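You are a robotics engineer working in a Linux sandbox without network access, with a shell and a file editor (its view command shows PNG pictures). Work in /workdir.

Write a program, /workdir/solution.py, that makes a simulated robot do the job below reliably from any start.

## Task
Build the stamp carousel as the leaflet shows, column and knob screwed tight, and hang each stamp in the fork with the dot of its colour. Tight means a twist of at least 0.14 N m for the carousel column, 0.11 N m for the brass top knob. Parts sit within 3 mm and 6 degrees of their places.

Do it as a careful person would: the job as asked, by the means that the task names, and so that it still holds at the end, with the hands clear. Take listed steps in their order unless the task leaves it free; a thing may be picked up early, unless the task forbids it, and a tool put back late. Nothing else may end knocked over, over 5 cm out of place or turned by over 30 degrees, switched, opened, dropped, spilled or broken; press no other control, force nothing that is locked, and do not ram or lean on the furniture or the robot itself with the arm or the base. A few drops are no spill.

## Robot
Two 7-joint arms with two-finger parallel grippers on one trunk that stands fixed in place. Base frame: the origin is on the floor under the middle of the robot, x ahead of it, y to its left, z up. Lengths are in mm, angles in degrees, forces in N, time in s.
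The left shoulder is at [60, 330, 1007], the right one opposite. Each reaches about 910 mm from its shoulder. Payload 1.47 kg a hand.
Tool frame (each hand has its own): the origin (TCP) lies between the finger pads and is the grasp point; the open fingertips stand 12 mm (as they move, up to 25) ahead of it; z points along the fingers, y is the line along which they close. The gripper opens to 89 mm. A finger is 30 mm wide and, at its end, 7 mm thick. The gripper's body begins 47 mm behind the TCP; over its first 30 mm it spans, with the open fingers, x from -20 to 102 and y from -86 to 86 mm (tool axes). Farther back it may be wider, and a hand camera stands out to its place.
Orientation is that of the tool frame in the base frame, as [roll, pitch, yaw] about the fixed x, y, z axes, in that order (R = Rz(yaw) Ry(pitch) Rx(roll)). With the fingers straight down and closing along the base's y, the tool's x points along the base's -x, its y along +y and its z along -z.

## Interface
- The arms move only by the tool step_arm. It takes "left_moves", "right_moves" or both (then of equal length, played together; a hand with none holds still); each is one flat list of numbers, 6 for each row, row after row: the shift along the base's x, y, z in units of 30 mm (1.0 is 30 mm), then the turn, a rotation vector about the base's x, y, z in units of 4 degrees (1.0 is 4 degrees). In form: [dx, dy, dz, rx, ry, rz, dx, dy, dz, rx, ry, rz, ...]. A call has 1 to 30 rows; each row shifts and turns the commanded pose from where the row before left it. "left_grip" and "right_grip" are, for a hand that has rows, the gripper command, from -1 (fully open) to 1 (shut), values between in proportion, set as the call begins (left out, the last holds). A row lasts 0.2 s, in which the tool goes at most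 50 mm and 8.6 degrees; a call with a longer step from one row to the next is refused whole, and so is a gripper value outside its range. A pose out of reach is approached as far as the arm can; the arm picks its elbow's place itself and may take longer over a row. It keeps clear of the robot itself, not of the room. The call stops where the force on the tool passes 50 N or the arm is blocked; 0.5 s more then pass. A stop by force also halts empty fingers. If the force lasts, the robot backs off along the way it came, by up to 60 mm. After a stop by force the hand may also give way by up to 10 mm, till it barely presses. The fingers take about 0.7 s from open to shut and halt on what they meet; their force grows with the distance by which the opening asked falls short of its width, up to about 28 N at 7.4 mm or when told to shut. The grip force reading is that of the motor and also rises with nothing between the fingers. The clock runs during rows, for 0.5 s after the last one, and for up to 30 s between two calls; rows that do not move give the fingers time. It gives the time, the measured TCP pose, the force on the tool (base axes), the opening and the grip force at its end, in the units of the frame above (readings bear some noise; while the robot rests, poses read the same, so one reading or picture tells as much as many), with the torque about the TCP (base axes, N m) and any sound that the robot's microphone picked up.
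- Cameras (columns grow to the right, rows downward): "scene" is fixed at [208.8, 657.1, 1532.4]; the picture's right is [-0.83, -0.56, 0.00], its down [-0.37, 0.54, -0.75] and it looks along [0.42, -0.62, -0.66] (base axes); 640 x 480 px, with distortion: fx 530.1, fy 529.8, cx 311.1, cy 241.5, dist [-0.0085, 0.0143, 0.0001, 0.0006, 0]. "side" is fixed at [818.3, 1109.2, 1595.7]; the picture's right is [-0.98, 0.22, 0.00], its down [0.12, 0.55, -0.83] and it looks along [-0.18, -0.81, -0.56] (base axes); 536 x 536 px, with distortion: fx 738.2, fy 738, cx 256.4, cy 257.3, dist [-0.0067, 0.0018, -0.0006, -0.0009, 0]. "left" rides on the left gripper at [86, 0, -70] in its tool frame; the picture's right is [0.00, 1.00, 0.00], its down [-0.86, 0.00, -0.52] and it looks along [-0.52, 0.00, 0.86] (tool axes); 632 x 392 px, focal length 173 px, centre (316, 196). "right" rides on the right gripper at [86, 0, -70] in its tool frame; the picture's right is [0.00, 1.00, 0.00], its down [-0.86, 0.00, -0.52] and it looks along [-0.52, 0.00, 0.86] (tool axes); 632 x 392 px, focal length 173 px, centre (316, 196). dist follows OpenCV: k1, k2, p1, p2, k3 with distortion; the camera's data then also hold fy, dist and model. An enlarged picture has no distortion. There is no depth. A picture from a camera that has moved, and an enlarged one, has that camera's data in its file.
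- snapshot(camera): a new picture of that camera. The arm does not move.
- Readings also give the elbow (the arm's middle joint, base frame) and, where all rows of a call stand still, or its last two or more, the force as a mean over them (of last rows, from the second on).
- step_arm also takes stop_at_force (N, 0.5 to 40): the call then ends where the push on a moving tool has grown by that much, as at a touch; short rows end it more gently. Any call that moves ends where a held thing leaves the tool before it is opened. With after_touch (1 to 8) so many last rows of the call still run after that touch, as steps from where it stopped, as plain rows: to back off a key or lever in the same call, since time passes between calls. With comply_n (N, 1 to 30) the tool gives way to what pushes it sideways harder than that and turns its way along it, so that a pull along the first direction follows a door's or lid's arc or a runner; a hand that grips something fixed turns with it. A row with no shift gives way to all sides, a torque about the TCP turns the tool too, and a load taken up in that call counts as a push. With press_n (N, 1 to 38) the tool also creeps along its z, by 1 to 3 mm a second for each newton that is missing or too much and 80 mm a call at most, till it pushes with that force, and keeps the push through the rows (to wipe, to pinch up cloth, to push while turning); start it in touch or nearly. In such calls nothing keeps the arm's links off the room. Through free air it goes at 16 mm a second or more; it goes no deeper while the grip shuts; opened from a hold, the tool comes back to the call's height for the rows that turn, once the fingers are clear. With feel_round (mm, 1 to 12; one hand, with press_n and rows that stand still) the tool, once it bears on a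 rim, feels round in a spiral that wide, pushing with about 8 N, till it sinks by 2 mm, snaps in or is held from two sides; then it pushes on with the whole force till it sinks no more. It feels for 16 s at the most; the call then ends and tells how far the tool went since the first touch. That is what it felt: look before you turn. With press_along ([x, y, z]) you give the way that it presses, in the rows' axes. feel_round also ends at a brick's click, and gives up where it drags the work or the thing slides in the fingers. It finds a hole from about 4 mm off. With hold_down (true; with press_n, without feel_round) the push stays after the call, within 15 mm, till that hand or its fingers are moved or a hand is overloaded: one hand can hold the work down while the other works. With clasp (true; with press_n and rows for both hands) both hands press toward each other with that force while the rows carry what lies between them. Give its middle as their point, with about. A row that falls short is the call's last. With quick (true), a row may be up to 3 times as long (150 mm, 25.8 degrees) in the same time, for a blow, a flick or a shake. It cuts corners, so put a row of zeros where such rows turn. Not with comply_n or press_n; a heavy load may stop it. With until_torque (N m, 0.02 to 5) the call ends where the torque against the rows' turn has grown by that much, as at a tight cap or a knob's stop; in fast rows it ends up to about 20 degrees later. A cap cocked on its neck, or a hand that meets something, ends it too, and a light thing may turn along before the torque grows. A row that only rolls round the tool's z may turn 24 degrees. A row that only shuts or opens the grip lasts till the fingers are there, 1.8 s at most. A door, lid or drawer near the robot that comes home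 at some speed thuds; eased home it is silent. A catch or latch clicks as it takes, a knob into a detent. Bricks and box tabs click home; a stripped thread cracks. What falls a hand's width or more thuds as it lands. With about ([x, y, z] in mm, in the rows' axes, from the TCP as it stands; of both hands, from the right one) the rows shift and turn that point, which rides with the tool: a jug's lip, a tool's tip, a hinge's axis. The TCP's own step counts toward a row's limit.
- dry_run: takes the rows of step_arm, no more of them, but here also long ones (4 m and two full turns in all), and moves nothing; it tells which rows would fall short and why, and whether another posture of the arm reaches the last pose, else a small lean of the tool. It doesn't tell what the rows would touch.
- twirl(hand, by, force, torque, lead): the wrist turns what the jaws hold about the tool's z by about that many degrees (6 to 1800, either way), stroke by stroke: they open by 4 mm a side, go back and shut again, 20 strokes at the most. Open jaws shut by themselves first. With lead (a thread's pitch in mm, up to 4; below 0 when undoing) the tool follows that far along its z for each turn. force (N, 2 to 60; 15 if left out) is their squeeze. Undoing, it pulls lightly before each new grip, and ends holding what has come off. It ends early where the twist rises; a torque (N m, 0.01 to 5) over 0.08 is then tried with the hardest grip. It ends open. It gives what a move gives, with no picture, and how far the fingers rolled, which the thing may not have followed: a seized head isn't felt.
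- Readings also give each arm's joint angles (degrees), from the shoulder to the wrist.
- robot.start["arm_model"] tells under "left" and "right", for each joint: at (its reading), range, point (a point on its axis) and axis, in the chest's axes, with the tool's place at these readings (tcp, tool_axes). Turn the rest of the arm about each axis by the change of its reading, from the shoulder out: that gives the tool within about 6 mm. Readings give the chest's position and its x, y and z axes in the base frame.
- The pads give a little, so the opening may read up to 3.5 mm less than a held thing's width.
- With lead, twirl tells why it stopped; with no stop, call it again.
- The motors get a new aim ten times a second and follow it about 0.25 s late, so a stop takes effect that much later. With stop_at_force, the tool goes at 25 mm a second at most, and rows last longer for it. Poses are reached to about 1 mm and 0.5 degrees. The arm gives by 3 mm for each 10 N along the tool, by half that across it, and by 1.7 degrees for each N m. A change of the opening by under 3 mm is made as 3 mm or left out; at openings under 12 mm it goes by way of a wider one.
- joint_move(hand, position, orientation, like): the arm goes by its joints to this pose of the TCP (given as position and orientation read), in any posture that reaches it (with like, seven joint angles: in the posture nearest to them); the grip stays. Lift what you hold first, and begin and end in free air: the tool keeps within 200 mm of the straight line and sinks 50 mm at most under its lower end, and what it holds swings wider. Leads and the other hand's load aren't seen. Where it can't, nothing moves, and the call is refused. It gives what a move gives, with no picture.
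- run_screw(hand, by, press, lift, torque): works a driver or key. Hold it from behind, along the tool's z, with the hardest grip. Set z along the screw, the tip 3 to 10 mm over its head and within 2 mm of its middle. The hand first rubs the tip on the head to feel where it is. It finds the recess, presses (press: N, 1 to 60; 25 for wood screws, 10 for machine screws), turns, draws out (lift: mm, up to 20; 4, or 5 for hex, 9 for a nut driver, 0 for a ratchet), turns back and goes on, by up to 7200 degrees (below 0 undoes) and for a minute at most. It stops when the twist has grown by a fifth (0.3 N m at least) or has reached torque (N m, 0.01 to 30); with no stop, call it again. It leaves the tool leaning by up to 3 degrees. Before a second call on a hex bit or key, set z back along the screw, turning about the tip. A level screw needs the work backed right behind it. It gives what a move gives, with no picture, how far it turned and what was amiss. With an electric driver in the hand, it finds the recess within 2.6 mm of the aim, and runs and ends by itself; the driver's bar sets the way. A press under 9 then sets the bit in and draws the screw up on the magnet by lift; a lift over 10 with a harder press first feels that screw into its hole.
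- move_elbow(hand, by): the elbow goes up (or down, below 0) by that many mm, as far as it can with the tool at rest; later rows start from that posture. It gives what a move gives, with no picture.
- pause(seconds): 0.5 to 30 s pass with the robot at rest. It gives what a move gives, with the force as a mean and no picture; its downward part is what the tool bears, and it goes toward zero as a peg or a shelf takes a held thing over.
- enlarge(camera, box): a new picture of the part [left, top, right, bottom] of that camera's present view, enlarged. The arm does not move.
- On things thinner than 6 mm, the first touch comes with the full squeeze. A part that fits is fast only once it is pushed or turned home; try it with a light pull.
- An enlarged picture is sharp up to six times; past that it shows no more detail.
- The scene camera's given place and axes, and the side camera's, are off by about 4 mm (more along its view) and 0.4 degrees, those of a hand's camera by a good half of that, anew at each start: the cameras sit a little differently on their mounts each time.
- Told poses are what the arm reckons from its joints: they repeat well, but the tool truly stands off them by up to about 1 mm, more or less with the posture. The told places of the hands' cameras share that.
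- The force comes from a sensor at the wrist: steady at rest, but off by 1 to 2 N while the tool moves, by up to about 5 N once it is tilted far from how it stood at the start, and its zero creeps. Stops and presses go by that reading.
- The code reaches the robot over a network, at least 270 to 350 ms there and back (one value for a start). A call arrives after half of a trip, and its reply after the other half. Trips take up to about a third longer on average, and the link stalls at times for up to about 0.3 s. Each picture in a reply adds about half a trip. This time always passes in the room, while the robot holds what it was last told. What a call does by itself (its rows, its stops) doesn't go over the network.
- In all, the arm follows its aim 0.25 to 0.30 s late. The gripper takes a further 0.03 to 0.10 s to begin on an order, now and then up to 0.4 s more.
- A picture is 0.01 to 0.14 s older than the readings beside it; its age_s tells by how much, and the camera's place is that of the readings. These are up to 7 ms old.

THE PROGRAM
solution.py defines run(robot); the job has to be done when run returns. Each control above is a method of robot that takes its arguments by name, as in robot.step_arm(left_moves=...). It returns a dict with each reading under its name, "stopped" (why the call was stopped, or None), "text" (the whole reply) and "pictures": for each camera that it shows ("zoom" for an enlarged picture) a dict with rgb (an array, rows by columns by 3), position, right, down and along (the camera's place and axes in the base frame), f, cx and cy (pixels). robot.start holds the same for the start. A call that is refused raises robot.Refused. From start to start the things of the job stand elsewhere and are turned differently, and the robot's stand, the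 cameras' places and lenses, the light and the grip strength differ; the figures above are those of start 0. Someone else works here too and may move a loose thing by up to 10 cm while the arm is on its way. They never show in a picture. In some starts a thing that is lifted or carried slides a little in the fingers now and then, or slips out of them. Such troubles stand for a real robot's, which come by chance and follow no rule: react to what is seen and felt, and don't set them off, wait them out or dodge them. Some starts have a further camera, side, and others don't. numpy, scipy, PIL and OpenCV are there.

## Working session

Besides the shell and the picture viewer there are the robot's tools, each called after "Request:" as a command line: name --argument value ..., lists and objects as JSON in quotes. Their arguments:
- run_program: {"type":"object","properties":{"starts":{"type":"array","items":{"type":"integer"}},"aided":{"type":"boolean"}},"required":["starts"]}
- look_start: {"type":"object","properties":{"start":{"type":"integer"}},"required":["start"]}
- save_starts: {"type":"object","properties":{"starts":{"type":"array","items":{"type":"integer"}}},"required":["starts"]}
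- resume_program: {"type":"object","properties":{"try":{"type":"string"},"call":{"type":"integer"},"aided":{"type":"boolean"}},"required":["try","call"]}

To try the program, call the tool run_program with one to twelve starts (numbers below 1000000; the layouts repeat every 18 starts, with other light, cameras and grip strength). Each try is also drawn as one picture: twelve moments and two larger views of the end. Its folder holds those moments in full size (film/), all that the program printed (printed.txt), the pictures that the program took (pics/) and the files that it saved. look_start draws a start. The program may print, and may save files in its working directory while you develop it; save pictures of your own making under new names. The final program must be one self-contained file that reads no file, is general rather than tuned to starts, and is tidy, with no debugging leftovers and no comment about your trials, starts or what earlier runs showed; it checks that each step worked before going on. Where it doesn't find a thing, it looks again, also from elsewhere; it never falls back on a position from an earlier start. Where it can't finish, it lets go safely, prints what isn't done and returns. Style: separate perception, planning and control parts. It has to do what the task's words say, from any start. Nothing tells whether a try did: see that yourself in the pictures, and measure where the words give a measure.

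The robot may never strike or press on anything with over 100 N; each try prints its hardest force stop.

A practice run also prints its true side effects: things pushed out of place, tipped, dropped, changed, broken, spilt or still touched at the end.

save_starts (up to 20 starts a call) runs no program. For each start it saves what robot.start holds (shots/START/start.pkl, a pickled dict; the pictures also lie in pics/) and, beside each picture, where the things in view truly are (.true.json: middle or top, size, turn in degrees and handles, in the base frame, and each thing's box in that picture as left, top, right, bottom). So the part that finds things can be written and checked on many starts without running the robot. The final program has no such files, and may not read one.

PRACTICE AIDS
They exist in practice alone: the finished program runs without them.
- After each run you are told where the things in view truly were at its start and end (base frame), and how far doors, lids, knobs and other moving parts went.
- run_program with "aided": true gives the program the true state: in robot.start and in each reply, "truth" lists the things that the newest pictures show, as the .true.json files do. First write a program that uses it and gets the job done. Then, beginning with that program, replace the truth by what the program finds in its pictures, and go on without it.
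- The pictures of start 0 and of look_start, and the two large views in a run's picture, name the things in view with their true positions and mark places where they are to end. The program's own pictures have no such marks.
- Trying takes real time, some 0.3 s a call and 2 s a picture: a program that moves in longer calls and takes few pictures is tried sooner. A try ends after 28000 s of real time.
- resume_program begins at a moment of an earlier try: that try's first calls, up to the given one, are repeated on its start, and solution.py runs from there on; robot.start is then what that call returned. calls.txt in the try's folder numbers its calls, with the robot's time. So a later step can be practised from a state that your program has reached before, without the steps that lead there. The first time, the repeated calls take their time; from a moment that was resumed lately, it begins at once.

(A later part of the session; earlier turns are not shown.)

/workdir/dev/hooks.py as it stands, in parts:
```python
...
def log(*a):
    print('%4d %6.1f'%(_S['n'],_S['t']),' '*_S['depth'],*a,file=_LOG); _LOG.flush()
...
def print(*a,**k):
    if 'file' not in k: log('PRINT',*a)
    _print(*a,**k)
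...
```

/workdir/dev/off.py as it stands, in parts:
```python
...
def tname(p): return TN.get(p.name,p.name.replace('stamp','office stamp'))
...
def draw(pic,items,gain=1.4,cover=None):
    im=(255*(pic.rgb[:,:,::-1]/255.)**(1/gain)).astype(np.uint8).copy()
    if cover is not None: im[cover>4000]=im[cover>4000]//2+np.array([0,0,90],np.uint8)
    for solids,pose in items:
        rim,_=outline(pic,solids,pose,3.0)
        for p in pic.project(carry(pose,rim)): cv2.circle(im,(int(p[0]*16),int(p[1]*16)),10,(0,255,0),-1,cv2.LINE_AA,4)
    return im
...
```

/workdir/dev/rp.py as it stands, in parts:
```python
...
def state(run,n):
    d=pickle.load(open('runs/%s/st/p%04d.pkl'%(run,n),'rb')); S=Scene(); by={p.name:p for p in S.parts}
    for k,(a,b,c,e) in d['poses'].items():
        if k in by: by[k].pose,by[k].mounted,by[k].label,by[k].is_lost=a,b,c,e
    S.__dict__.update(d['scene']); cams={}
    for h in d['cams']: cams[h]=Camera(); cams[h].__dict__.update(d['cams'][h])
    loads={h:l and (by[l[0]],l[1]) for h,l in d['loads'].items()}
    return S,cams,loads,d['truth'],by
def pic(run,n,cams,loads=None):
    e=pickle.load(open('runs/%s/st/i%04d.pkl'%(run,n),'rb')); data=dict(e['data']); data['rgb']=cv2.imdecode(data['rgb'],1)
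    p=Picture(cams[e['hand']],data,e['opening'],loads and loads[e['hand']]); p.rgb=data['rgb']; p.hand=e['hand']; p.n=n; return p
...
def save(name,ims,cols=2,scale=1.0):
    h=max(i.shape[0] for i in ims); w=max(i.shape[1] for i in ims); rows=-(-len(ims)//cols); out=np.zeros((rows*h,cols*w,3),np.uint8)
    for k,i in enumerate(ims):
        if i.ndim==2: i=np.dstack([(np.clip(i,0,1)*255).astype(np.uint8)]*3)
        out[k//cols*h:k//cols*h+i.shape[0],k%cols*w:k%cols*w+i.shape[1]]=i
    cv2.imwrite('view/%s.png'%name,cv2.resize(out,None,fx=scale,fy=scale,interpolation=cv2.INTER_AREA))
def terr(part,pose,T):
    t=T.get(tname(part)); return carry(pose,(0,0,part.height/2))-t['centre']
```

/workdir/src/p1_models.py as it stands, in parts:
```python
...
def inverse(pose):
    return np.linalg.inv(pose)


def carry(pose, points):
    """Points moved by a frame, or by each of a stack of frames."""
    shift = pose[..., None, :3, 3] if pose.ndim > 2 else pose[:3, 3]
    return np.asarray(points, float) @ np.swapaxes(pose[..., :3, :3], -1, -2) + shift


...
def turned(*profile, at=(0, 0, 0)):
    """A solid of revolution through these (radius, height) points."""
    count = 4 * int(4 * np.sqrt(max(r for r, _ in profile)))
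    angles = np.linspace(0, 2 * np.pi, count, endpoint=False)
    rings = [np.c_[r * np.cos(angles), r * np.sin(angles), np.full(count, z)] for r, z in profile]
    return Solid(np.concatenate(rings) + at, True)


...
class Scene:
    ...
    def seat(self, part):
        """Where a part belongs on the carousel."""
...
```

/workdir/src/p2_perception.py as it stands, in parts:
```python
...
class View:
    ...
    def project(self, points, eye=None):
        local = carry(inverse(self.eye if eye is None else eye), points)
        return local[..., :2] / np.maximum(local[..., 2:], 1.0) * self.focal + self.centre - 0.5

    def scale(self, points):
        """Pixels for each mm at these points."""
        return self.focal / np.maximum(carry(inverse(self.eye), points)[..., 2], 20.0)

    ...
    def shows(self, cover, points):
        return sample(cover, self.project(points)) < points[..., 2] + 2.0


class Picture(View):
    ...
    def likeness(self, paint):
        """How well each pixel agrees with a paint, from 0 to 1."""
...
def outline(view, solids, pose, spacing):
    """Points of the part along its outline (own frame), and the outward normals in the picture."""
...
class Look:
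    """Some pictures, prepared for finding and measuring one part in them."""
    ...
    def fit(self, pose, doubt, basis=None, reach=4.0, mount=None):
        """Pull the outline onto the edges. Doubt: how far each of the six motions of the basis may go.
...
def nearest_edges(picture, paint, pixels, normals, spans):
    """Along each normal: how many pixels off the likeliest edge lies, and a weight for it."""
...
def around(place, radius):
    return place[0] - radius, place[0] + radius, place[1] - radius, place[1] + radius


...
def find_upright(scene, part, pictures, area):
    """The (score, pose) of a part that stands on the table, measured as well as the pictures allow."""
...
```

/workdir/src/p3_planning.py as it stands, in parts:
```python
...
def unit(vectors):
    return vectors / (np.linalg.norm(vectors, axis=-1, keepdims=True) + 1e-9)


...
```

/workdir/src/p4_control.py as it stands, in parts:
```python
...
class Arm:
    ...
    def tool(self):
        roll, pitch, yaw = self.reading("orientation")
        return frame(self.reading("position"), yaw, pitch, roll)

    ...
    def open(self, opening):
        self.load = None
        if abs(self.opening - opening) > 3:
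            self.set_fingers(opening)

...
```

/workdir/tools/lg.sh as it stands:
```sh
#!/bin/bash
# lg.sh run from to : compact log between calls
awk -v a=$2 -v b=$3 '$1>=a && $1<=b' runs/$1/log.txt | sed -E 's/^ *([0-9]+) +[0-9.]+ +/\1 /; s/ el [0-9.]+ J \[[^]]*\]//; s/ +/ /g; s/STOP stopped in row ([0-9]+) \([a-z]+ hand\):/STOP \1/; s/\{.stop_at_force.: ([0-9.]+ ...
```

View /workdir/view/a.png

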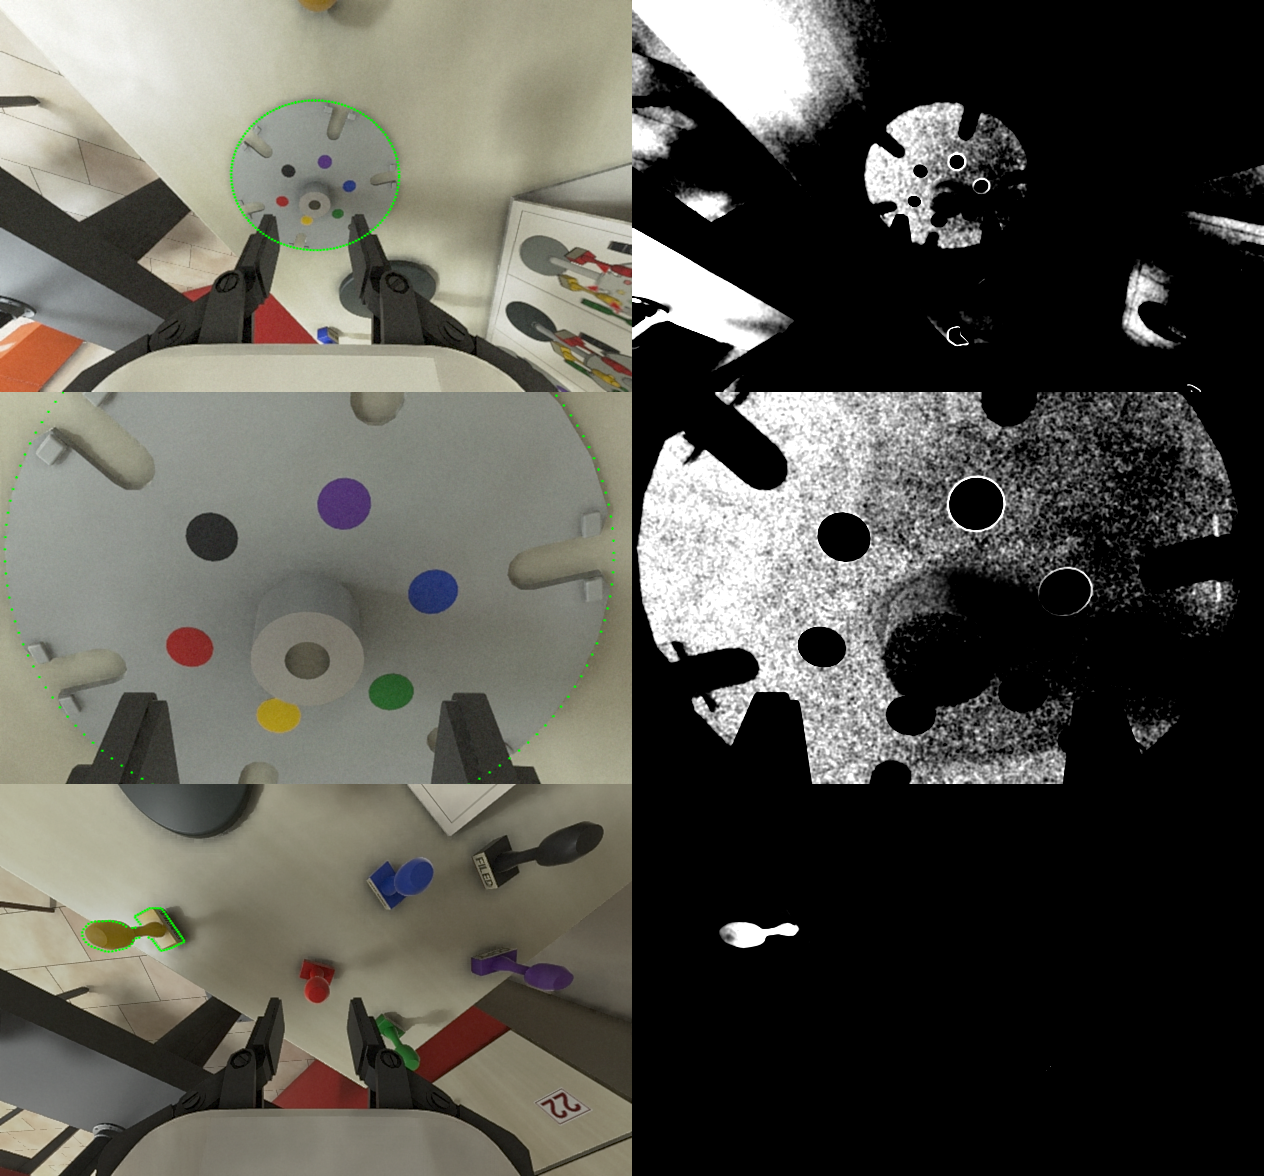

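```bash
cd /workdir && grep -E "PRINT|STEP|near|< review|load |infing" runs/014_start9/log.txt | sed -n '/STEP 5/,$p' | head -70 | sed -E 's/ +/ /g' | cut -c1-140
```

```text
 162 626.4 === STEP 5 call 162
 175 655.2 near wheel 0.90 d [-0.41 0.38 0. ] ERR [-0.94 -0.57 0.5 ] yaw 0.2 tilt 0
 177 660.2 infingers 0.55 before ERR [-0.67 0.12 0.07] yaw 8.2 tilt 0
 177 660.2 load red stamp d [0.17 0.04 1.27] rot [0.18 0.34 8.2 ] end [ 0.53 -0.13 1.27] w 23.7 ERR [ 0.49 -0.17 -1.77] yaw 0.1 tilt 0
 186 681.1 near wheel 0.95 d [0.14 0.03 0. ] ERR [-0.8 -0.54 0.5 ] yaw 0.0 tilt 0
 186 681.1 near red stamp 0.61 d [-0.43 -0.39 0. ] ERR [-0.56 -0.56 0. ] yaw 0.0 tilt 0
 186 681.1 < review [] ERR [-0.8 -0.54 0.5 ] yaw 0.0 tilt 0
 186 681.1 === STEP 6 call 186
 196 702.6 near wheel 0.90 d [-0.03 -0.06 0. ] ERR [-0.83 -0.6 0.5 ] yaw 0.0 tilt 0
 198 707.0 infingers 0.47 before ERR [ 0.96 -0.07 -0.68] yaw 0.2 tilt 1
 198 707.0 load yellow stamp d [0.2 0.1 0.21] rot [ 0.06 0.13 -0.56] end [0.35 0.03 0.21] w 23.9 ERR [ 1.86 -0.25 -1.01] yaw 0.8 tilt 1
 207 727.6 near wheel 0.95 d [-0.08 -0.09 0. ] ERR [-0.9 -0.69 0.5 ] yaw -0.3 tilt 0
 207 727.6 near red stamp 0.63 d [-0.31 -0.44 0. ] ERR [-0.37 -0.11 0. ] yaw -0.3 tilt 0
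 207 727.6 near yellow stamp 0.34 d [-1. -1.17 0. ] ERR [-0.37 -1.35 0. ] yaw 1.7 tilt 0
 207 727.6 < review [] ERR [-0.9 -0.69 0.5 ] yaw -0.3 tilt 0
 207 727.6 PRINT trouble: the yellow stamp does not hang right
 211 733.7 near wheel 0.95 d [0.18 0.29 0. ] ERR [-0.72 -0.4 0.5 ] yaw -0.3 tilt 0
 211 733.7 near red stamp 0.63 d [-0.45 -0.71 0. ] ERR [-0.32 -0.08 0. ] yaw -0.3 tilt 0
 211 733.7 near yellow stamp 0.41 d [ 0.37 -3.33 0. ] ERR [ 1.16 -3.22 0. ] yaw 1.7 tilt 0
 211 733.7 < review ['yel'] ERR [-0.72 -0.4 0.5 ] yaw -0.3 tilt 0
 225 761.7 near wheel 0.95 d [-0.01 -0.06 0. ] ERR [-0.73 -0.47 0.5 ] yaw -0.1 tilt 0
 225 761.7 near red stamp 0.62 d [-0.49 -0.41 0. ] ERR [-0.58 -0.63 0. ] yaw -1.1 tilt 0
 225 761.7 near yellow stamp 0.31 d [0.92 3.29 0. ] ERR [0.29 1.77 0. ] yaw 1.9 tilt 0
 225 761.7 < review [] ERR [-0.73 -0.47 0.5 ] yaw -0.1 tilt 0
 225 761.7 PRINT trouble: the yellow stamp does not hang right
 229 767.9 near wheel 0.95 d [-0.2 0.41 0. ] ERR [-0.93 -0.06 0.5 ] yaw -0.1 tilt 0
 229 767.9 near red stamp 0.70 d [-0.42 -0.25 0. ] ERR [-0.7 -0.06 0. ] yaw -1.1 tilt 0
 229 767.9 near yellow stamp 0.46 d [-1.62 4.89 0. ] ERR [-2.44 3.78 0. ] yaw 1.9 tilt 0
 229 767.9 < review ['yel'] ERR [-0.93 -0.06 0.5 ] yaw -0.1 tilt 0
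 243 797.9 near wheel 0.95 d [ 0.5 -0.68 0. ] ERR [-0.43 0.26 0.5 ] yaw -0.2 tilt 0
 243 797.9 near red stamp 0.59 d [-2.04 -0.02 0. ] ERR [-2.61 0.31 0. ] yaw -0.2 tilt 0
 243 797.9 near yellow stamp 0.39 d [ 0. -0.35 0. ] ERR [0.07 1.46 0. ] yaw 0.8 tilt 0
 243 797.9 < review [] ERR [-0.43 0.26 0.5 ] yaw -0.2 tilt 0
 243 797.9 PRINT trouble: the yellow stamp does not hang right
 247 804.1 near wheel 0.95 d [-0.17 0.33 0. ] ERR [-0.61 0.59 0.5 ] yaw -0.2 tilt 0
 247 804.1 near red stamp 0.70 d [-0.42 -0.5 0. ] ERR [-1.16 0.17 0. ] yaw -0.2 tilt 0
 247 804.1 near yellow stamp 0.47 d [-2.93 1.08 0. ] ERR [-3.05 3.22 0. ] yaw 0.8 tilt 0
 247 804.1 < review ['yel'] ERR [-0.61 0.59 0.5 ] yaw -0.2 tilt 0
 261 834.1 near wheel 0.95 d [ 0.18 -0.31 0. ] ERR [-0.43 0.28 0.5 ] yaw 0.4 tilt 0
 261 834.1 near red stamp 0.69 d [-0.51 -0.65 0. ] ERR [-0.17 0.35 0. ] yaw 0.4 tilt 0
 261 834.1 near yellow stamp 0.29 d [2.06 1.99 0. ] ERR [0.37 1.56 0. ] yaw -1.6 tilt 0
 261 834.1 < review [] ERR [-0.43 0.28 0.5 ] yaw 0.4 tilt 0
 261 834.1 PRINT trouble: the yellow stamp does not hang right
 265 840.3 near wheel 0.95 d [-0.04 0.12 0. ] ERR [-0.47 0.4 0.5 ] yaw 0.4 tilt 0
 265 840.3 near red stamp 0.64 d [-0.42 -0.72 0. ] ERR [-0.12 0.39 0. ] yaw 0.4 tilt 0
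 265 840.3 near yellow stamp 0.45 d [1.91 2.03 0. ] ERR [0.2 1.71 0. ] yaw -1.6 tilt 0
 265 840.3 < review ['yel'] ERR [-0.47 0.4 0.5 ] yaw 0.4 tilt 0
 279 868.8 near wheel 0.95 d [-0.18 -0.07 0. ] ERR [-0.64 0.33 0.5 ] yaw 0.2 tilt 0
 279 868.8 near red stamp 0.64 d [-0.53 -0.65 0. ] ERR [-0.44 0.27 0. ] yaw 0.2 tilt 0
 279 868.8 near yellow stamp 0.43 d [0.01 0.17 0. ] ERR [0.22 1.69 0. ] yaw -1.8 tilt 0
 279 868.8 < review [] ERR [-0.64 0.33 0.5 ] yaw 0.2 tilt 0
 279 868.8 === STEP 7 call 279
 291 898.2 near wheel 0.90 d [-0.13 0.23 0. ] ERR [-0.78 0.56 0.5 ] yaw 0.3 tilt 0
 293 903.0 infingers 0.55 before ERR [-0.86 0.65 0.27] yaw 0.0 tilt 0
 293 903.0 load green stamp d [-0.05 0.34 1.29] rot [-0.16 0.02 -0.27] end [-0.02 0.51 1.29] w 23.9 ERR [-0.04 1.2 -1.69] yaw 0.3 tilt 0
 302 923.7 near wheel 0.94 d [-0.06 -0.13 0. ] ERR [-0.84 0.43 0.5 ] yaw 0.3 tilt 0
 302 923.7 near red stamp 0.74 d [-0.92 -0.61 0. ] ERR [-1.02 0.44 0. ] yaw 0.3 tilt 0
 302 923.7 near yellow stamp 0.42 d [-1.62 -1.95 0. ] ERR [-1.63 -0.3 0. ] yaw -1.7 tilt 0
 302 923.7 near green stamp 0.42 d [-0.11 -0.49 0. ] ERR [-0.86 0.54 0. ] yaw 1.3 tilt 0
 302 923.7 < review ['yel'] ERR [-0.84 0.43 0.5 ] yaw 0.3 tilt 0
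 302 923.7 === STEP 8 call 302
 312 945.6 near wheel 0.90 d [ 0.03 -0.05 0. ] ERR [-0.8 0.38 0.5 ] yaw 0.3 tilt 0
 314 950.2 infingers 0.67 before ERR [-1.08 1.12 -0.65] yaw -0.8 tilt 1
 314 950.2 load blue stamp d [-0.08 0.33 1.36] rot [ 0.09 -0.29 -0.85] end [-0.41 0.23 1.35] w 23.7 ERR [-0.5 1.36 -2.36] yaw 0.1 tilt 1
 323 970.2 near wheel 0.94 d [-0.23 0.16 0. ] ERR [-1.03 0.54 0.5 ] yaw -0.3 tilt 0
 323 970.2 near red stamp 0.72 d [-0.39 -0.79 0. ] ERR [-1.57 -0.21 0. ] yaw -0.3 tilt 0
 323 970.2 near yellow stamp 0.49 d [-0.95 -1.85 0. ] ERR [-1.47 0.21 0. ] yaw -1.3 tilt 0
 323 970.2 near green stamp 0.50 d [ 0.46 -2.25 0. ] ERR [-0.91 -1.22 0. ] yaw 0.7 tilt 0
 323 970.2 near blue stamp 0.72 d [ 0.62 -0.51 0. ] ERR [-0.27 -0.01 0. ] yaw 0.7 tilt 0
 323 970.2 < review ['gre'] ERR [-1.03 0.54 0.5 ] yaw -0.3 tilt 0
```

```bash
cd /workdir && grep -E "PRINT|STEP|near|< review|load |infing" runs/014_start2/log.txt | sed -n '/STEP 10/,$p' | head -40 | sed -E 's/ +/ /g' | cut -c1-140; tools/lg.sh 014_start2 388 412 130
```

```text
 506 1287.3 === STEP 10 call 506
 516 1308.0 near wheel 0.89 d [-0.25 0.37 0. ] ERR [-0.58 0.24 0.5 ] yaw 0.2 tilt 0
 518 1312.3 infingers 0.57 before ERR [-0.92 0.13 -0.39] yaw -0.1 tilt 1
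 518 1312.3 load black stamp d [-2.71 -0.19 3.28] rot [-3.27 -4.21 10.05] end [-6.95 -1.03 1.54] w 23.9 ERR [-4.13 -0.49 -4.74] yaw -10.7 ti
 527 1332.2 near wheel 0.94 d [-0.06 -0.55 0. ] ERR [-0.64 -0.31 0.5 ] yaw 0.1 tilt 0
 527 1332.2 near red stamp 0.55 d [-0.6 0.83 0. ] ERR [-0.75 -0.04 0. ] yaw 0.1 tilt 0
 527 1332.2 near yellow stamp 0.44 d [ 0.41 -0.29 0. ] ERR [-0.63 -0.96 0. ] yaw 0.1 tilt 0
 527 1332.2 near green stamp 0.54 d [ 1.16 -0.19 0. ] ERR [-0.38 -0.29 0. ] yaw -0.9 tilt 0
 527 1332.2 near blue stamp 0.58 d [0.81 1.03 0. ] ERR [-0.34 -0.71 0. ] yaw -0.9 tilt 0
 527 1332.2 near purple stamp 0.63 d [-1.08 1.08 0. ] ERR [-1.34 0.13 0. ] yaw 3.1 tilt 0
 527 1332.2 near black stamp 0.58 d [-0.11 0.03 0. ] ERR [-4.86 -1.48 -2. ] yaw -10.9 tilt 6
 527 1332.2 < review [] ERR [-0.64 -0.31 0.5 ] yaw 0.1 tilt 0
 527 1332.2 === STEP 11 call 527
388 near wheel 0.94 d [-0.08 -0.48 0. ] ERR [-0.47 0.42 0.5 ] yaw -0.1 tilt 0
388 near red stamp 0.59 d [-0.31 0.44 0. ] ERR [-0.26 0.34 0. ] yaw -0.1 tilt 0
388 < review [] ERR [-0.47 0.42 0.5 ] yaw -0.1 tilt 0
388 === STEP 6 call 388
388 > hang yellow stamp
388 > slide_in yellow stamp
388 > fetch yellow stamp 
388 > read_label yellow stamp
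389 . r 15 [ 707.2 -291.1 920.9 35.5 -0.1] F [0. 0.3 0.4] tw 0.000 w 45.6 
390 seen yellow stamp 0.00 
390 > find yellow stamp
390 > look_round yellow stamp 130
391 . r 1 {'right_grip': -1.0} [ 707.1 -291. 920.7 35. -0.1] F [-0.1 0.2 0.5] tw 0.000 w 88.8 
392 . r 19 [ 612.4 -244.7 1078.3 -34.9 15.1] F [-0.1 0.4 0.3] tw 0.009 w 88.8 
394 . r 15 [ 617.6 -312.4 1078. 45.4 15.1] F [-0.1 0.8 -0.1] tw 0.009 w 88.8 
395 seen yellow stamp 0.80 [ 655.5 -274.8 800. ] 103.6/0.0 ERR [-0.47 1.15 0. ] yaw 0.6 tilt 0
395 < look_round True 
396 . r 11 [ 707.6 -295. 920.2 35.4 0.2] F [0. 0.4 0.4] tw -0.000 w 88.8 
397 seen yellow stamp 0.65 [ 656.3 -275.1 800. ] -77.1/0.0 ERR [0.26 0.89 0. ] yaw 179.9 tilt 0
397 > pick yellow stamp T(right lean 0 spin 255 [637. -92. 879.] True)
398 . r 1 {'right_grip': -0.03370786516853941} [ 707.6 -295.1 920.3 35.4 0.2] F [0.1 0.3 0.5] tw -0.000 w 46.1 
399 . r 10 [ 656.1 -275.3 928.1 -2.2 0.1] F [0. 0.4 0.3] tw 0.010 w 46.1 
401 seen yellow stamp 0.57 [ 655.6 -275.1 800. ] 103.1/0.0 ERR [-0.38 0.91 0. ] yaw 0.1 tilt 0
401 > grip yellow stamp [-0. -0. 82.] 75.0/180.0
402 . r 5 [ 655.5 -275.1 907.5 -2.2 0.1] F [-0.1 0.3 0.2] tw 0.010 w 46.1 
403 . r 8 f4.0 [ 656.4 -275.6 885.7 -2.2 0.2] F [-0.6 -0.3 1.1] tw -0.020 w 46.1 STOP 8 touch
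404 . r 6 [ 656.4 -275.2 927.5 -2.2 0.1] F [-0.3 0.2 0.2] tw -0.000 w 46.1 
404 PRINT trouble: the fingers met something on the way to the yellow stamp
404 > hang yellow stamp
404 > review
405 . r 12 [ 579. -130.9 1052.5 -2.2 0.4] F [-0.1 0.2 0.5] tw -0.000 w 46.1 
407 . r 11 [ 610.3 -205.7 1052.6 47.8 0.3] F [-0.1 0.4 0.5] tw 0.010 w 46.1 
408 near wheel 0.95 d [0.04 1. 0. ] ERR [-0.44 0.42 0.5 ] yaw 0.3 tilt 0
408 near red stamp 0.56 d [-0.47 0.46 0. ] ERR [-0.76 0.5 0. ] yaw 0.3 tilt 0
408 near yellow stamp 0.10 d [ 13.49 -13.52 0. ] ERR [ -5.3 171.43 79. ] yaw 118.3 tilt 0
408 < review [] ERR [-0.44 0.42 0.5 ] yaw 0.3 tilt 0
408 > slide_in yellow stamp
408 > fetch yellow stamp 
408 > find yellow stamp
408 > look_round yellow stamp 130
409 . r 1 {'right_grip': -1.0} [ 610.3 -205.7 1052.7 47.8 0.3] F [-0.1 0.5 0.4] tw 0.010 w 88.8 
410 . r 16 [ 612.8 -246.2 1077.8 -34.6 15. ] F [-0.3 0.5 0.4] tw 0.007 w 88.8 
412 . r 15 [ 619.1 -313.8 1078.5 45.1 15. ] F [-0.1 0.7 0.1] tw 0.017 w 88.8 
```

```bash
cd /workdir && python3 - <<'EOF'
exec(open('dev/rp.py').read())
ims=[]
run='014_start9'; S,c,l,T,by=state(run,323)
for n in (321,323):
    p=pic(run,n,c); ims+=[draw(p,[(s.solids[-1:],S.seat(s)) for s in S.stamps[:4]])]
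ims+=[p.likeness('yellow'),p.likeness('green')]
run='014_start2'; S,c,l,T,by=state(run,527)
for n in (525,527):
    p=pic(run,n,c); ims+=[draw(p,[(s.solids[-1:],S.seat(s)) for s in S.stamps])]
S,c,l,T,by=state(run,518);p=pic(run,518,c,l); part,g=p.load; ims+=[draw(p,[(part.solids,p.tool@g)])]
S,c,l,T,by=state(run,390);p=pic(run,390,c,l); part=by['yellow stamp']; ims+=[draw(p,[(part.solids,part.pose)])]
save('a',ims,2,1.0)
EOF
```

```text
(no output)
```

View /workdir/view/a.png

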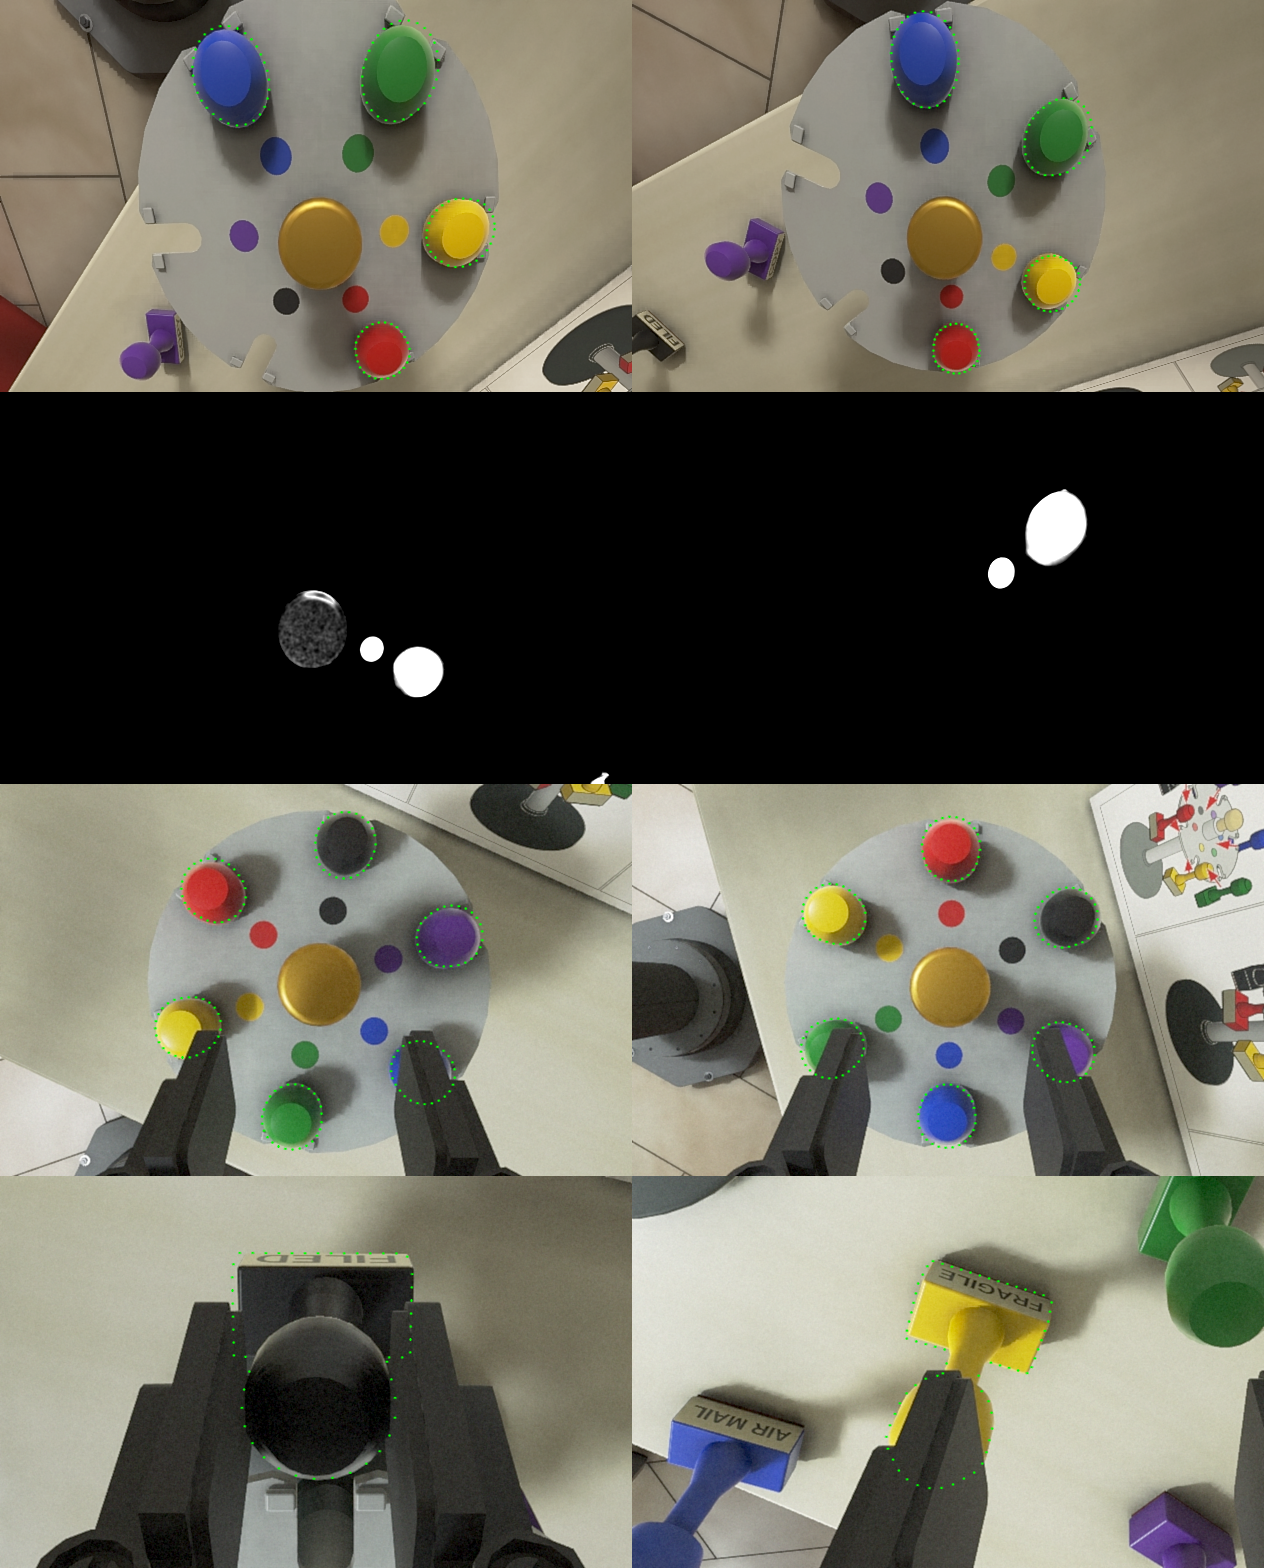

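```bash
cd /workdir && cat > dev/t15.py <<'EOF'
exec(open('dev/rp.py').read())
import re
def loads_(runs):
    for run in runs:
        for l in open('runs/%s/log.txt'%run):
            if 'infingers' in l:
                n=int(l.split()[0]); S,c,ld,T,by=state(run,n); p=pic(run,n,c,ld); yield run,n,S,p,T
if __name__=='__main__':
  ims=[]
  for run,n,S,p,T in loads_(['014_start9','014_start10']):
    part,g=p.load
    if part in S.stamps and part.paint in('red','green','yellow','blue') :
        ims.append(draw(p,[(part.solids,p.tool@g)],1.8)[:,116:516]); print(run,n,part.name,terr(part,p.tool@g,T),T[tname(part)]['size'],T[tname(part)]['foot_top_z'])
  save('a',ims[:9],3,1.3)
EOF
python3 dev/t15.py
```

```text
014_start9 93 blue stamp [0.27 0.23 0.35] [40.0, 24.0, 74.0] [825.0, 900.0]
014_start9 177 red stamp [-0.67  0.12  0.07] [40.0, 24.0, 74.0] [889.0, 964.0]
014_start9 198 yellow stamp [ 0.96 -0.07 -0.68] [40.0, 24.0, 74.0] [889.0, 964.0]
014_start9 293 green stamp [-0.86  0.65  0.27] [40.0, 24.0, 74.0] [889.0, 963.0]
014_start9 314 blue stamp [-1.08  1.12 -0.65] [40.0, 24.0, 74.0] [889.0, 964.0]
014_start10 425 red stamp [ 0.75  0.35 -0.14] [40.0, 24.0, 74.0] [889.0, 964.0]
014_start10 446 yellow stamp [-1.03  0.08 -0.15] [40.0, 24.0, 74.0] [889.0, 964.0]
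014_start10 477 green stamp [ 0.71 -0.24 -0.63] [40.0, 24.0, 74.0] [889.0, 964.0]
014_start10 498 blue stamp [ 1.01  1.7  -0.05] [40.0, 24.0, 74.0] [890.0, 965.0]
```

View /workdir/view/a.png

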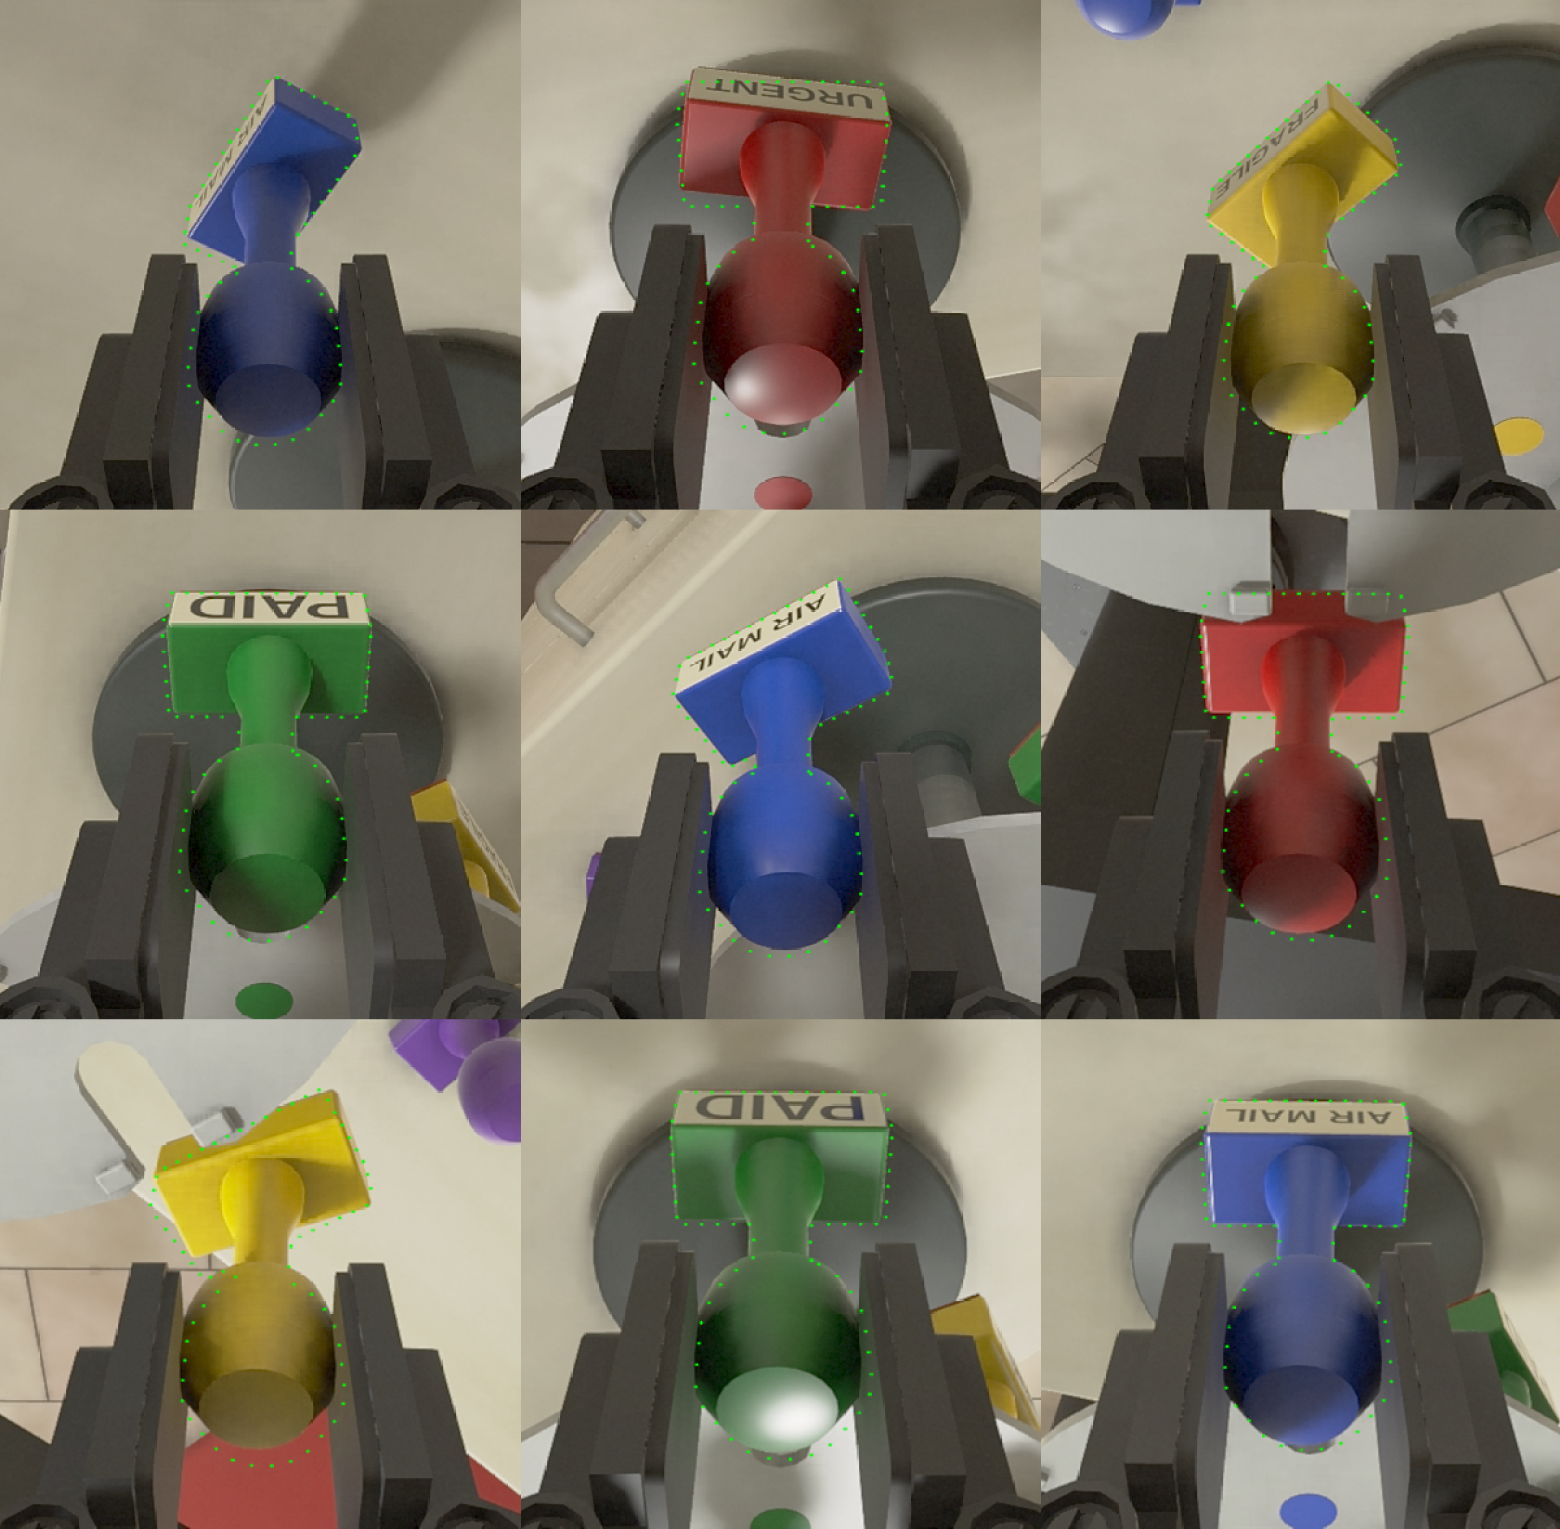

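```bash
cd /workdir && cat > dev/t16.py <<'EOF'
exec(open('dev/rp.py').read())
zs=np.arange(16,77,1.0); out=[]
for k in (2,3,7,9,10,11,8,6):
    run='014_start%d'%k
    for l in open('runs/%s/log.txt'%run):
        w=l.split()
        if len(w)>4 and w[2]=='seen' and w[4]=='stamp' and w[3] in('red','green','blue','purple') and int(w[0])>60:
            n=int(w[0]); S,c,ld,T,by=state(run,n); p=pic(run,n,c); part=by[w[3]+' stamp']
            if part.pose is None or p.scale(part.place)<2.5: continue
            s,pose=find_upright(S,part,[p],around(part.place,12))
            if pose is None or s<0.5: continue
            cover=p.cover(S,part)
            if not p.shows(cover,carry(pose,part.solids[-1].corners)).all(): continue
            red,blue,light=np.moveaxis(p.tints-p.camera.table_tint,2,0)
            m=(p.likeness(part.paint)>0.5).astype(np.uint8)
            cs,_=cv2.findContours(m,cv2.RETR_EXTERNAL,cv2.CHAIN_APPROX_NONE); ctr=p.project(carry(pose,[(0,0,63)]))[0]
            cs=[c_ for c_ in cs if cv2.pointPolygonTest(c_,(float(ctr[0]),float(ctr[1])),False)>0]
            if not cs: continue
            px=cs[0][:,0].astype(float); 
            t=np.roll(px,-3,0)-np.roll(px,3,0); nrm=unit(np.c_[-t[:,1],t[:,0]])
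            miss,wt=nearest_edges(p,part.paint,px,nrm,np.full(len(px),3.)); px=px+miss[:,None]*nrm
            rays=np.c_[(px+0.5-p.centre)/p.focal,np.ones(len(px))]; E=inverse(pose)@p.eye; d=rays@E[:3,:3].T; o=E[:3,3]
            r=[]
            for z in zs:
                q=o+d*((z-o[2])/d[:,2])[:,None]; rr=np.hypot(q[:,0],q[:,1]); side=np.sign(o[0]*q[:,1]-o[1]*q[:,0]); lat=np.abs(o[0]*q[:,1]-o[1]*q[:,0])/np.hypot(*o[:2])>0.7*rr
                r.append(np.mean([rr[(side==sd)&lat].min() for sd in(-1,1)]) if z<73.5 else rr.min())
            el=np.degrees(np.arctan2(o[2]-63,np.hypot(*o[:2]))); out.append((el,r))
el=np.array([o[0] for o in out]); R=np.array([o[1] for o in out]); print(el.round())
for z,a,b in zip(zs,np.median(R[el<50],0),np.median(R[el>=50],0)): print(int(z),'%.1f %.1f'%(a,b),end=' | ')
EOF
python3 dev/t16.py
```

```text
[66. 59. 59. 33. 67. 58. 57. 57. 57. 57. 57. 45. 57. 58. 58. 57. 57. 65.]
16 15.2 12.2 | 17 14.8 12.2 | 18 13.5 12.1 | 19 12.1 11.9 | 20 10.6 11.9 | 21 9.7 11.6 | 22 8.8 11.0 | 23 8.1 10.8 | 24 7.6 10.5 | 25 7.1 10.3 | 26 6.7 10.1 | 27 6.4 10.1 | 28 6.1 10.0 | 29 5.7 9.7 | 30 5.4 9.5 | 31 5.2 9.3 | 32 5.0 9.2 | 33 4.9 9.0 | 34 4.8 8.9 | 35 4.8 8.7 | 36 4.8 8.6 | 37 4.8 8.5 | 38 4.8 8.5 | 39 4.8 8.4 | 40 4.7 8.4 | 41 4.7 8.4 | 42 4.7 8.4 | 43 4.8 8.5 | 44 4.9 8.5 | 45 5.0 8.7 | 46 5.2 8.9 | 47 5.5 9.0 | 48 6.0 9.1 | 49 6.6 9.3 | 50 7.4 9.5 | 51 8.2 9.8 | 52 9.1 10.0 | 53 10.0 10.2 | 54 10.4 10.4 | 55 10.5 10.5 | 56 10.6 10.7 | 57 10.7 10.9 | 58 10.8 11.1 | 59 10.8 11.2 | 60 10.9 11.3 | 61 11.0 11.3 | 62 11.1 11.3 | 63 10.4 11.3 | 64 10.2 11.3 | 65 10.0 11.1 | 66 9.8 10.9 | 67 9.4 10.7 | 68 9.1 10.5 | 69 8.5 10.1 | 70 8.0 9.6 | 71 7.6 9.2 | 72 7.3 8.7 | 73 6.9 8.2 | 74 4.4 7.5 | 75 3.8 6.8 | 76 3.3 6.1 | 
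```

```bash
cd /workdir && cat > dev/t16.py <<'EOF'
exec(open('dev/rp.py').read())
from scipy.optimize import minimize
items=[]
for k in (2,3,7,9,10,11,8,6):
    run='014_start%d'%k
    for l in open('runs/%s/log.txt'%run):
        w=l.split()
        if len(w)>4 and w[2]=='seen' and w[4]=='stamp' and w[3] in('red','green','blue','purple','yellow') and int(w[0])>60:
            n=int(w[0]); S,c,ld,T,by=state(run,n); p=pic(run,n,c); part=by[w[3]+' stamp']
            if part.pose is None or p.scale(part.place)<2.: continue
            s,pose=find_upright(S,part,[p],around(part.place,12))
            if pose is None or s<0.5: continue
            items.append((Look(S,part,[p]),pose,(1,1,0,0,0,2)))
        if len(w)>4 and w[2]=='load' and w[4]=='stamp' and w[3]!='black' and k in(9,10,2):
            n=int(w[0]); S,c,ld,T,by=state(run,n); p=pic(run,n,c,ld); part,g=p.load
            items.append((Look(S,part,[p]),p.tool@g,(1,1,1,0,0,4)))
print(len(items))
def setp(v):
    head=turned((v[0],54),(v[1],59),(v[2],v[3]),(v[4],69.5),(v[5],v[6]))
    for look,_,_ in items: look.part.solids[-1]=head
def cost(v):
    setp(v); tot=0
    for (look,_,_),pose in zip(items,poses):
        p=look.pictures[0]; rim,n=outline(p,look.part.solids[-1:],pose,1.5); pts=carry(pose,rim); s=p.shows(look.covers[0],pts)
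        if s.sum()<5: continue
        m,w=nearest_edges(p,look.part.paint,p.project(pts[s]),n[s],1.2*p.scale(pts[s])); m=m/p.scale(pts[s])
        tot+=(w*np.sqrt(m**2+0.01)).sum()/w.sum()
    return tot/len(items)
v=np.array([10.2,11.3,12,64,9.8,7.2,74]); poses=[i[1] for i in items]
for it in range(3):
    setp(v); poses=[look.fit(pose,d,reach=1.5) for (look,_,d),pose in zip(items,poses)]
    r=minimize(cost,v,method='Powell',bounds=[(a-1.5,a+1.5) for a in v],options=dict(maxfev=250,xtol=0.03)); v=r.x; print(v,r.fun,flush=True)
print(np.array([(inverse(i[0].pictures[0].tool)@p)[:3,3]-(inverse(i[0].pictures[0].tool)@i[1])[:3,3] for i,p in zip(items,poses) if i[2][2]]).mean(0))
EOF
time python3 dev/t16.py
```

```text
40
[10.98 11.82 11.94 65.04 10.44  7.56 73.82] 0.351651662526872
[11.04 11.76 11.99 65.85 10.3   7.64 73.93] 0.28399528740328855
[11.04 10.98 12.05 65.75 10.41  7.62 74.  ] 0.2901571164625372
[-0.24  0.1   0.99]
real	0m17.387s
user	0m17.144s
sys	0m0.403s
```

```bash
cd /workdir && cat > dev/t17.py <<'EOF'
exec(open('dev/rp.py').read())
def big(p,solids,pose,box,k=3):
    im=(255*(p.rgb[:,:,::-1]/255.)**(1/2.0)).astype(np.uint8); im=cv2.resize(im,None,fx=k,fy=k,interpolation=cv2.INTER_CUBIC)
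    for ss in (solids,[turned((HEAD[-1]))]):
        rim,_=outline(p,ss,pose,1.5)
        for q in p.project(carry(pose,rim)): cv2.circle(im,tuple((((q+.5)*k-.5)*16).astype(int).tolist()),20,(0,255,0),-1,cv2.LINE_AA,4)
    c=p.project(carry(pose,[(0,0,48)]))[0]*k; x,y=int(c[0]),int(c[1]); im=cv2.copyMakeBorder(im,500,500,500,500,cv2.BORDER_CONSTANT)
    return im[y+500-430:y+500+370,x+500-260:x+500+260]
HEAD=[(10.5,54),(12,64),(7.2,74)]
ims=[]
for run,n in (('014_start9',293),('014_start10',498),('014_start9',177)):
    S,c,ld,T,by=state(run,n); p=pic(run,n,c,ld); part,g=p.load; part.solids[-1]=turned(*HEAD)
    pose=Look(S,part,[p]).fit(p.tool@g,(1,1,1,0,0,6),reach=2); print((inverse(p.tool)@pose)[:3,3]-g[:3,3]); ims.append(big(p,part.solids,pose,0))
for run,n,nm in (('014_start2',397,'green stamp'),('014_start2',390,'green stamp'),('014_start2',401,'yellow stamp')):
    S,c,ld,T,by=state(run,n); p=pic(run,n,c,ld); part=by[nm]; part.solids[-1]=turned(*HEAD)
    pose=Look(S,part,[p]).fit(part.pose,(1,1,0,0,0,6),reach=2); ims.append(big(p,part.solids,pose,0))
save('a',ims,3,1.0)
EOF
python3 dev/t17.py
```

```text
[0.35 0.55 0.71]
[-0.26  0.27  0.44]
[ 0.52 -0.09  1.18]
```

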